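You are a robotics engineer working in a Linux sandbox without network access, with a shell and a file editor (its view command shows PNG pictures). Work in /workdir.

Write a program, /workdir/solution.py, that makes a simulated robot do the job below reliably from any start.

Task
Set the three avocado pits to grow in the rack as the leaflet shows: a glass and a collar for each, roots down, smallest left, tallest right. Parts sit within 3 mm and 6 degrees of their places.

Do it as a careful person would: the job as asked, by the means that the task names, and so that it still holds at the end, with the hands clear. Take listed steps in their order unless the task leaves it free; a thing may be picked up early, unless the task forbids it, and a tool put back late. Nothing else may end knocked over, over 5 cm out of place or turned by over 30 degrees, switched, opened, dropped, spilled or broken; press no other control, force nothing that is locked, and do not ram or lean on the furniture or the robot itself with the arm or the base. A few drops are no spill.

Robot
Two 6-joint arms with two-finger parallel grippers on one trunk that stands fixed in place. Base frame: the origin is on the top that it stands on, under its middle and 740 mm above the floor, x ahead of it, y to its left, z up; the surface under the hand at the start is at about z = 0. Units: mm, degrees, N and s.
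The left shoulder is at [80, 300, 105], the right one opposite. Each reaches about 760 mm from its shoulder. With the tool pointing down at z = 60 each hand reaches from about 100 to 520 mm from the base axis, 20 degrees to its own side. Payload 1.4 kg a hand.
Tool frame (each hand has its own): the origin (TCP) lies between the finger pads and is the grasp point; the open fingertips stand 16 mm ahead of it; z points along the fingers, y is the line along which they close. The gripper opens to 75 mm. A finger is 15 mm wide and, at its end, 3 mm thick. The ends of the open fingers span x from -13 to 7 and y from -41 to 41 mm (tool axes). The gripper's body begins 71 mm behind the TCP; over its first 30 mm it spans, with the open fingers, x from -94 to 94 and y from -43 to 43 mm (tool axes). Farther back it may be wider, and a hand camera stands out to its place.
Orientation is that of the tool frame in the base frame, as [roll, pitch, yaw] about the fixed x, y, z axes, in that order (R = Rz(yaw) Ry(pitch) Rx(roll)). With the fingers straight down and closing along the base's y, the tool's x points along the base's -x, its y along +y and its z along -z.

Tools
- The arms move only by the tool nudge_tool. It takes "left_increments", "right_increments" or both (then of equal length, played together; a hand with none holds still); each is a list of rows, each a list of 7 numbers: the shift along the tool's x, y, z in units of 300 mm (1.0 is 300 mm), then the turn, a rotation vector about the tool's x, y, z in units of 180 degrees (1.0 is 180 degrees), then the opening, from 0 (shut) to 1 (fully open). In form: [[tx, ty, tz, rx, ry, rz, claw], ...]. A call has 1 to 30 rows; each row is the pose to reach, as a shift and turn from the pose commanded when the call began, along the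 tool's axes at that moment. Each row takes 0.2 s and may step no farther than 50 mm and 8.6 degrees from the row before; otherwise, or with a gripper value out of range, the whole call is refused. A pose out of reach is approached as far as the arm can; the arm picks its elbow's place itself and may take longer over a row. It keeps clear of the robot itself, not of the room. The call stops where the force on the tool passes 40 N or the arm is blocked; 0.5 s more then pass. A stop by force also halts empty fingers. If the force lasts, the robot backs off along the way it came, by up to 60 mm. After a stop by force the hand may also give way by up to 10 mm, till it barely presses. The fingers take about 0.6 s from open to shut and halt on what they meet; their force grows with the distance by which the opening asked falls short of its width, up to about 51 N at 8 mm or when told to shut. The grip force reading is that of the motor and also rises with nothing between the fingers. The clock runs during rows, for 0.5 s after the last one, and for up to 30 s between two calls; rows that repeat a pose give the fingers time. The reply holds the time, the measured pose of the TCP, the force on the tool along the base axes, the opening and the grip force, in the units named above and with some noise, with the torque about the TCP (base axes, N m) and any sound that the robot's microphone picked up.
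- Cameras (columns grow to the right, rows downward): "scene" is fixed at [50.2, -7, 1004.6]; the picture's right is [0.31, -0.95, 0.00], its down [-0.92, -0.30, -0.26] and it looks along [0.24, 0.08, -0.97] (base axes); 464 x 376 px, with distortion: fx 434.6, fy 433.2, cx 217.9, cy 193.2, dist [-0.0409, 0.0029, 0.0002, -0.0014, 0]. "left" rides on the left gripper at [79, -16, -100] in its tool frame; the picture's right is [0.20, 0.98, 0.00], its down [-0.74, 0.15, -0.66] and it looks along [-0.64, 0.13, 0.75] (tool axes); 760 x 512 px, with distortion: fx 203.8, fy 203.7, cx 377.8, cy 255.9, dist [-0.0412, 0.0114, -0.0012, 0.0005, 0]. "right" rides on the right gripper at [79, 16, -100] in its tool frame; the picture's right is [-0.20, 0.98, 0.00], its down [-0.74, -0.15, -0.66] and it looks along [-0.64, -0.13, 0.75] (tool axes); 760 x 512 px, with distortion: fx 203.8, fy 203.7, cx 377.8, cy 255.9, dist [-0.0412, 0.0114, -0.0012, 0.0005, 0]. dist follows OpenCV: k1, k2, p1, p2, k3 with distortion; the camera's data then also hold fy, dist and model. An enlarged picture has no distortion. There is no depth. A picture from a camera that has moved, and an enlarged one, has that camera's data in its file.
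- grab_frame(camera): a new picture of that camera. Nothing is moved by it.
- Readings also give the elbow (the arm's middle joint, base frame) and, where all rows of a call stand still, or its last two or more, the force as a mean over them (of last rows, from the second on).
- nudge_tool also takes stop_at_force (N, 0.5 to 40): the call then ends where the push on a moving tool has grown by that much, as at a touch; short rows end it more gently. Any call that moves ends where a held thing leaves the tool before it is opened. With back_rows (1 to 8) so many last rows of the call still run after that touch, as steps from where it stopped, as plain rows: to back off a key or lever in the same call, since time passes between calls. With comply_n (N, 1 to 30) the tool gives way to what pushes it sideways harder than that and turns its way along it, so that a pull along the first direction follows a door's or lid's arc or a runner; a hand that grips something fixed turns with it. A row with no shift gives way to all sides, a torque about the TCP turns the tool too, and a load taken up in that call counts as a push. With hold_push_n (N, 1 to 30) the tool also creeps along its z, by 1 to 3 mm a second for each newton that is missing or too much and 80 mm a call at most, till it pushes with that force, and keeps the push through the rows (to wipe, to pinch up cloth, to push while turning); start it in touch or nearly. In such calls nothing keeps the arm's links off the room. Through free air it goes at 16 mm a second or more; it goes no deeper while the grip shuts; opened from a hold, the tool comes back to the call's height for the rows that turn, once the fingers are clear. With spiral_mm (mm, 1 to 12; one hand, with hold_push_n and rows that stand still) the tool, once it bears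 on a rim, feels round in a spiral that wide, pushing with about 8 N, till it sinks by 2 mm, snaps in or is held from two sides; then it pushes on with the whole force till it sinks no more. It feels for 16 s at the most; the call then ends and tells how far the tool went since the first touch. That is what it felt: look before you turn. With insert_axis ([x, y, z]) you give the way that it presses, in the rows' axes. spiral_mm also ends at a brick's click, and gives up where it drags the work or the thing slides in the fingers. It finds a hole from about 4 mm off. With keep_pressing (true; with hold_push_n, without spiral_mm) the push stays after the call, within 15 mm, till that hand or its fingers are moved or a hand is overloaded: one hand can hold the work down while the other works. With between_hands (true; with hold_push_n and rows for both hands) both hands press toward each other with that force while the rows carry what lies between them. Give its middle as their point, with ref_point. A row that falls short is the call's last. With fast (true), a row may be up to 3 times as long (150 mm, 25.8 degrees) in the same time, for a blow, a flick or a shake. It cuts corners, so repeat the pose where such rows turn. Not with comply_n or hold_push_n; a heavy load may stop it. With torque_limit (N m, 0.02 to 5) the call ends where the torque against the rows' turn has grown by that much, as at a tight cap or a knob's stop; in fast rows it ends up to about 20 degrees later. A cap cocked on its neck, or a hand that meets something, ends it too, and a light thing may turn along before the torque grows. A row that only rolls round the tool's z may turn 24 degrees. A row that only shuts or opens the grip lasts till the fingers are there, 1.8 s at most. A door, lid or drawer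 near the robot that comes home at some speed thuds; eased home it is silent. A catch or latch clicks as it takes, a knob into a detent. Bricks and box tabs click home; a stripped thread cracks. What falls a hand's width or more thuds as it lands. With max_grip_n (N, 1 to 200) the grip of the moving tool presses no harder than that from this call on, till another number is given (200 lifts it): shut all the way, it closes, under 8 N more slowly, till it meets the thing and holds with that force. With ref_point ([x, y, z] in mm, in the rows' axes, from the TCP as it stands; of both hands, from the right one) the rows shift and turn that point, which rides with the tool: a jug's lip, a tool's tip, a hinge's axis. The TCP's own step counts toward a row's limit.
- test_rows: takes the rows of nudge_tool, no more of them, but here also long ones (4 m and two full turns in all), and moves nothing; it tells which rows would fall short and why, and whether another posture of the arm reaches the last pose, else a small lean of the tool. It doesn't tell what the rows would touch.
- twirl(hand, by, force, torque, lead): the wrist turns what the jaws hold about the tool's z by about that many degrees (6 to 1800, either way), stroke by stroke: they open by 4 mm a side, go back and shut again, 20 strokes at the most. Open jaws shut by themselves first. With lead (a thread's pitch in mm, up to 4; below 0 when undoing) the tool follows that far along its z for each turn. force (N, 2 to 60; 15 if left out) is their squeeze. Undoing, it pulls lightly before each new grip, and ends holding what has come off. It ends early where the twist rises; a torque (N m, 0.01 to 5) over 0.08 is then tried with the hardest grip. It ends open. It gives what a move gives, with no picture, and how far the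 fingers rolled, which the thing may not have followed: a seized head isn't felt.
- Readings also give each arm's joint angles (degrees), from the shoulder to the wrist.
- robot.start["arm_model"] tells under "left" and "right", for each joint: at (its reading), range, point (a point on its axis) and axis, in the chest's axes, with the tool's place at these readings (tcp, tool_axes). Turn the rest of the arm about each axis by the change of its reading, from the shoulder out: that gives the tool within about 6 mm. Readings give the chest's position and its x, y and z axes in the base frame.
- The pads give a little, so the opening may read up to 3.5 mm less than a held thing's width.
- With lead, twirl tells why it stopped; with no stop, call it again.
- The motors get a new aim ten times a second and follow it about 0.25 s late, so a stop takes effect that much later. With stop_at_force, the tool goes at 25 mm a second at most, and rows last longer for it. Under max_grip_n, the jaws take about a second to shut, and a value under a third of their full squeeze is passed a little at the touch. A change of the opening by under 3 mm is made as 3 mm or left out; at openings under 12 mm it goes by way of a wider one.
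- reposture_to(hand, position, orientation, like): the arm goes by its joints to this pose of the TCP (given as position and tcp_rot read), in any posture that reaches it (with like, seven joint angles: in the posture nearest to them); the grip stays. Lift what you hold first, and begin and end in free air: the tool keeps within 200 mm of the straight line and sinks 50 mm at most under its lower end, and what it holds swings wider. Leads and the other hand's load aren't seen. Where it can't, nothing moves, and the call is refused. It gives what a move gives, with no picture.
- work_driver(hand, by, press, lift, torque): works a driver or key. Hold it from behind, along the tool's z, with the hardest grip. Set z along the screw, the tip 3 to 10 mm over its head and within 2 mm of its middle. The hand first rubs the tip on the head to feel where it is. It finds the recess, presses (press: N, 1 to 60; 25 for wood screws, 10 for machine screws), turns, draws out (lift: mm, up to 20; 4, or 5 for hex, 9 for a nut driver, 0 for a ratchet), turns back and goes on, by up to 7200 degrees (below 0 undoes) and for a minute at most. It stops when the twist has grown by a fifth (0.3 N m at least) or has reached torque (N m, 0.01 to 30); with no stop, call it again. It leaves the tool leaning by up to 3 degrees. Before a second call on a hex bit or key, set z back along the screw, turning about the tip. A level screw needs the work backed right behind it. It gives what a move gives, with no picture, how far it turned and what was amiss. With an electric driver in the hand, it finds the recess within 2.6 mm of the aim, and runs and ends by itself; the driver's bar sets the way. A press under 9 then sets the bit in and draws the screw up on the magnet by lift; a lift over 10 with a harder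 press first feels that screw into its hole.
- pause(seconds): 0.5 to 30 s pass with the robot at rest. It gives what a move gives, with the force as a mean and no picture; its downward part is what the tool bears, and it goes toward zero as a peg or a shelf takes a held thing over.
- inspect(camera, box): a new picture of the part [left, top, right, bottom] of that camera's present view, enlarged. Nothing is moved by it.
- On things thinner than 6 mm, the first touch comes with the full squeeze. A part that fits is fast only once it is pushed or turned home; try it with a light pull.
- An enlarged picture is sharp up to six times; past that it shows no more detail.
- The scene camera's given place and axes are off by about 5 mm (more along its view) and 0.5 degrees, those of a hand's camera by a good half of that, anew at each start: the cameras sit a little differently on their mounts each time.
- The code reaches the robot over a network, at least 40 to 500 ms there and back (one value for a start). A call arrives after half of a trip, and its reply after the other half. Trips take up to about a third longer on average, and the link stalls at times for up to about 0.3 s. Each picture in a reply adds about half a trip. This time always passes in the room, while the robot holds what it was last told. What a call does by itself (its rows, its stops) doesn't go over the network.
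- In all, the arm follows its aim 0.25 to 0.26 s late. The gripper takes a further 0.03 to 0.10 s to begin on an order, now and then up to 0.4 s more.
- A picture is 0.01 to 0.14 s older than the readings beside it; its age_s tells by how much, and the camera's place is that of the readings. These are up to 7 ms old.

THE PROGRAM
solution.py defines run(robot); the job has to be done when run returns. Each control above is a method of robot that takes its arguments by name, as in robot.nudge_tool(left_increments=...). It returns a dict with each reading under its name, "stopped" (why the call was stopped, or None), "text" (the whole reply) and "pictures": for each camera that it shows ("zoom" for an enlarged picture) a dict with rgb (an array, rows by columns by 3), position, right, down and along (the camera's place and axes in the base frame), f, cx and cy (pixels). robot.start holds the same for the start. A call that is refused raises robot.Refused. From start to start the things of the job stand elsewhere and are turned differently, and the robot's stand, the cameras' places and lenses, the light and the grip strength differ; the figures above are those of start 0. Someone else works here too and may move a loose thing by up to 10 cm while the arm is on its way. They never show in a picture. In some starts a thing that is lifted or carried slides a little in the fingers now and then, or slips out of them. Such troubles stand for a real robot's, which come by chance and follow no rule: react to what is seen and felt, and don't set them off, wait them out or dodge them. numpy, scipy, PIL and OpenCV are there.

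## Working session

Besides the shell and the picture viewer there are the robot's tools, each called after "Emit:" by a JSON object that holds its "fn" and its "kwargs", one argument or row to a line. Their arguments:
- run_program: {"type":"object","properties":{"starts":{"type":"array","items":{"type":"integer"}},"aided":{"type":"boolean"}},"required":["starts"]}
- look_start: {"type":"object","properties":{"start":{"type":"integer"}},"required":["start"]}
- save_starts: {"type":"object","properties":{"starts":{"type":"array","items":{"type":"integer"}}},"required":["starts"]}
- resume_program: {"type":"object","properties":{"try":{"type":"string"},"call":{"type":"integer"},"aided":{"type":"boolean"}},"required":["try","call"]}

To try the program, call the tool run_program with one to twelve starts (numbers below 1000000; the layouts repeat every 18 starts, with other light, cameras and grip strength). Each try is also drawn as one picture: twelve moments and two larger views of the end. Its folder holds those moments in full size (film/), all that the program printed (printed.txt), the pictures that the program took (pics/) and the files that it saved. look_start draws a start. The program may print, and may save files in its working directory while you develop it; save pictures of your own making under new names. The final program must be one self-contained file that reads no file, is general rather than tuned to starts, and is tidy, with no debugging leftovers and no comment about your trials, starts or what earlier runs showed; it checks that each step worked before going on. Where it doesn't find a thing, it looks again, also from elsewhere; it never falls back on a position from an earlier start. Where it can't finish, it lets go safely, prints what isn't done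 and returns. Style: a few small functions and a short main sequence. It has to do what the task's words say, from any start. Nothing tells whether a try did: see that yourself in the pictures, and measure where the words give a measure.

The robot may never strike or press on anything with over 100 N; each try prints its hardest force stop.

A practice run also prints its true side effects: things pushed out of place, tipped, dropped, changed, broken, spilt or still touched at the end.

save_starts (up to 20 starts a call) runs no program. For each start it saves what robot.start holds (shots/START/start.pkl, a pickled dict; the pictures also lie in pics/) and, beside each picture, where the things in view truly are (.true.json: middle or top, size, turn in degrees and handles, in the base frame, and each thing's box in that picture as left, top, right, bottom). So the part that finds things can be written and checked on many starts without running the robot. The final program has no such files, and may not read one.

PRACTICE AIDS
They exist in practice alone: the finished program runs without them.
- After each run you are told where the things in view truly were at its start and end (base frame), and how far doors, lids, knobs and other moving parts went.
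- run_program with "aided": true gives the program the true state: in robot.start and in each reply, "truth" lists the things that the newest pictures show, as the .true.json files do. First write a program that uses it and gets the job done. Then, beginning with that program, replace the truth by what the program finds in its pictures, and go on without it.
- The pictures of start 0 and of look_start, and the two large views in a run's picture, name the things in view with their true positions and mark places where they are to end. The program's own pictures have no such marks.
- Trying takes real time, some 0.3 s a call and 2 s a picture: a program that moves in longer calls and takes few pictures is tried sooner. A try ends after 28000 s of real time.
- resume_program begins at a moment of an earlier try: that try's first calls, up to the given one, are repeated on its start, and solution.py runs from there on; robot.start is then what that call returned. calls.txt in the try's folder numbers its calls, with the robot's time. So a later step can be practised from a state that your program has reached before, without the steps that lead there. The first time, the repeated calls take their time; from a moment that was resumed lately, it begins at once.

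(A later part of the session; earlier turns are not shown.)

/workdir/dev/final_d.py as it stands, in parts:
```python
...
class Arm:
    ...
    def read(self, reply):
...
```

View /workdir/view/a.png

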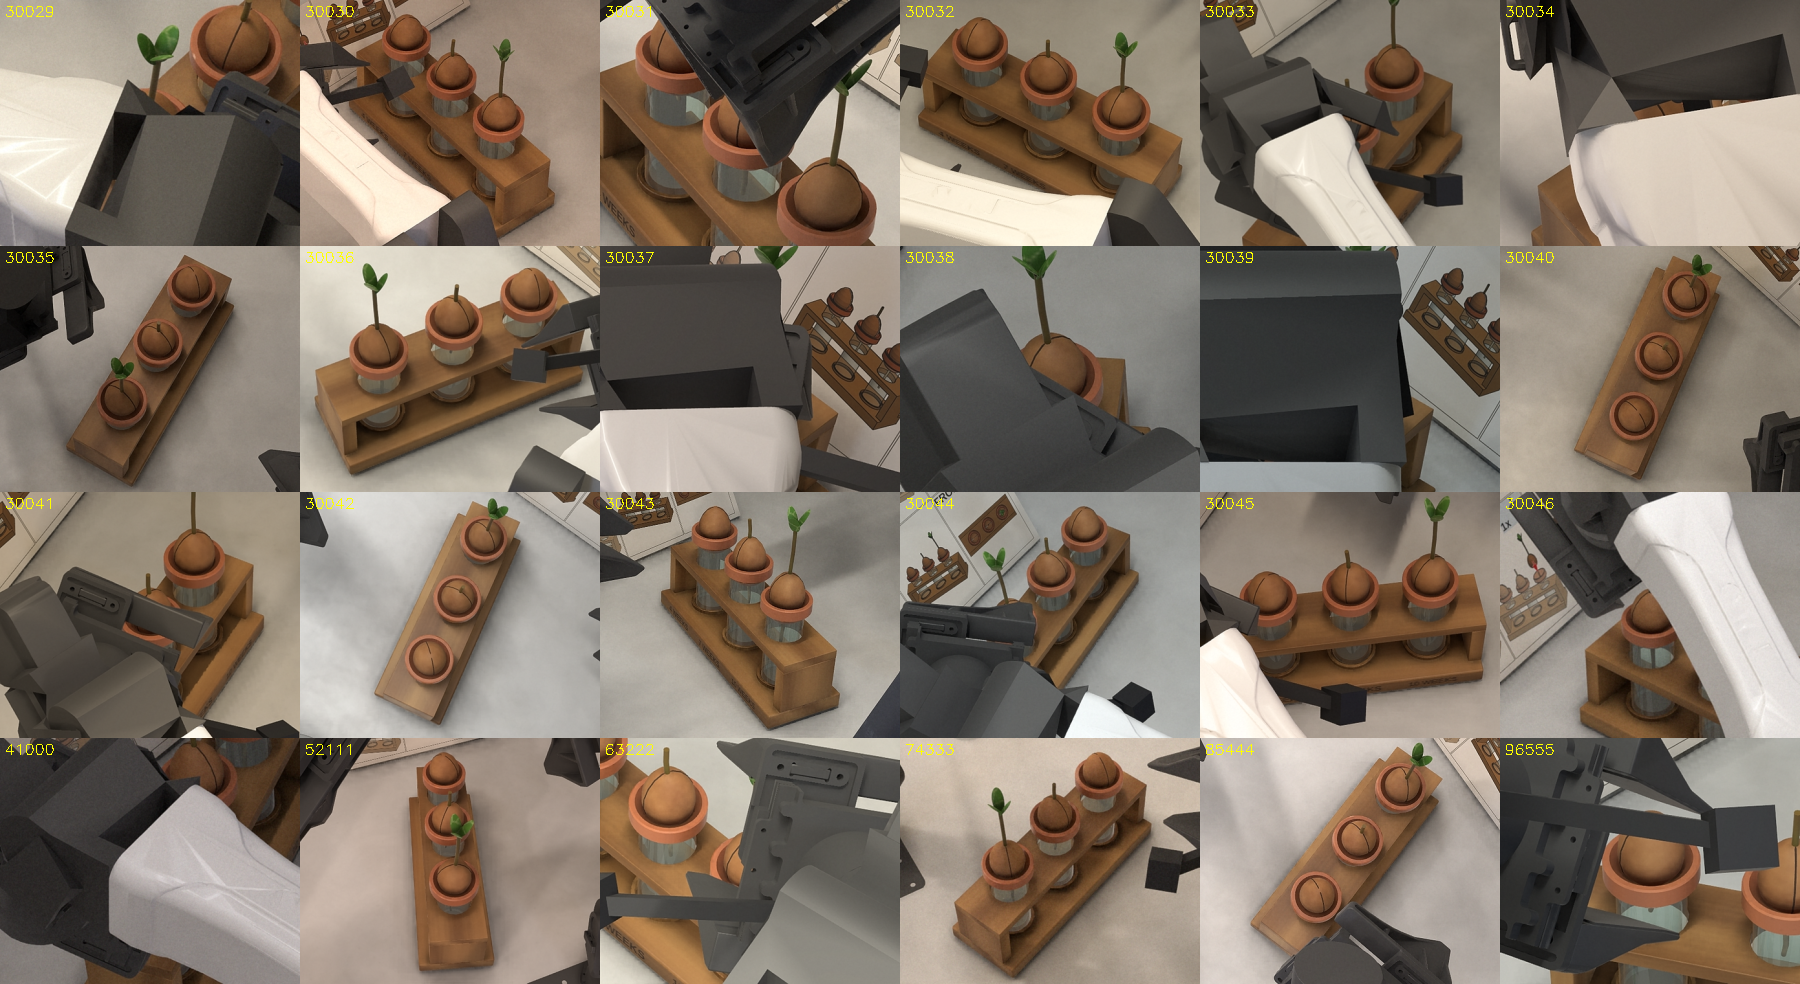

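```bash
cd /workdir && cmp solution.py dev/final_d.py && echo "identical to final_d" && python3 -c "import ast;ast.parse(open('solution.py').read());print('parses')" && wc -l solution.py && ls -la --time-style=full-iso solution.py && grep -nE "open\(|pickle|truth|imwrite|\.save\(|np\.load" solution.py; ls -d --time-style=full-iso -l */ | tail -20
```

```text
identical to final_d
parses
1836 solution.py
-rw-r--r-- 1 agent agent 81115 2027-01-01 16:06:26.581139267 +0000 solution.py
drwxr-xr-x   2 agent agent  4096 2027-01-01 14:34:05.253803519 +0000 __pycache__/
drwxr-xr-x   3 agent agent  4096 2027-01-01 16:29:35.221258759 +0000 dev/
drwxr-xr-x   2 agent agent  4096 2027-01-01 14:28:05.525788346 +0000 pics/
drwxr-xr-x 238 agent agent 12288 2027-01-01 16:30:48.166098890 +0000 runs/
drwxr-xr-x  20 agent agent  4096 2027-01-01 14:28:11.257788588 +0000 shots/
drwxr-xr-x   2 agent agent  4096 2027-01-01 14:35:41.517807579 +0000 src/
drwxr-xr-x   3 agent agent  4096 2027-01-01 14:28:05.516362210 +0000 start0/
drwxr-xr-x   2 agent agent  4096 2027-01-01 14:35:11.037806293 +0000 view/
```

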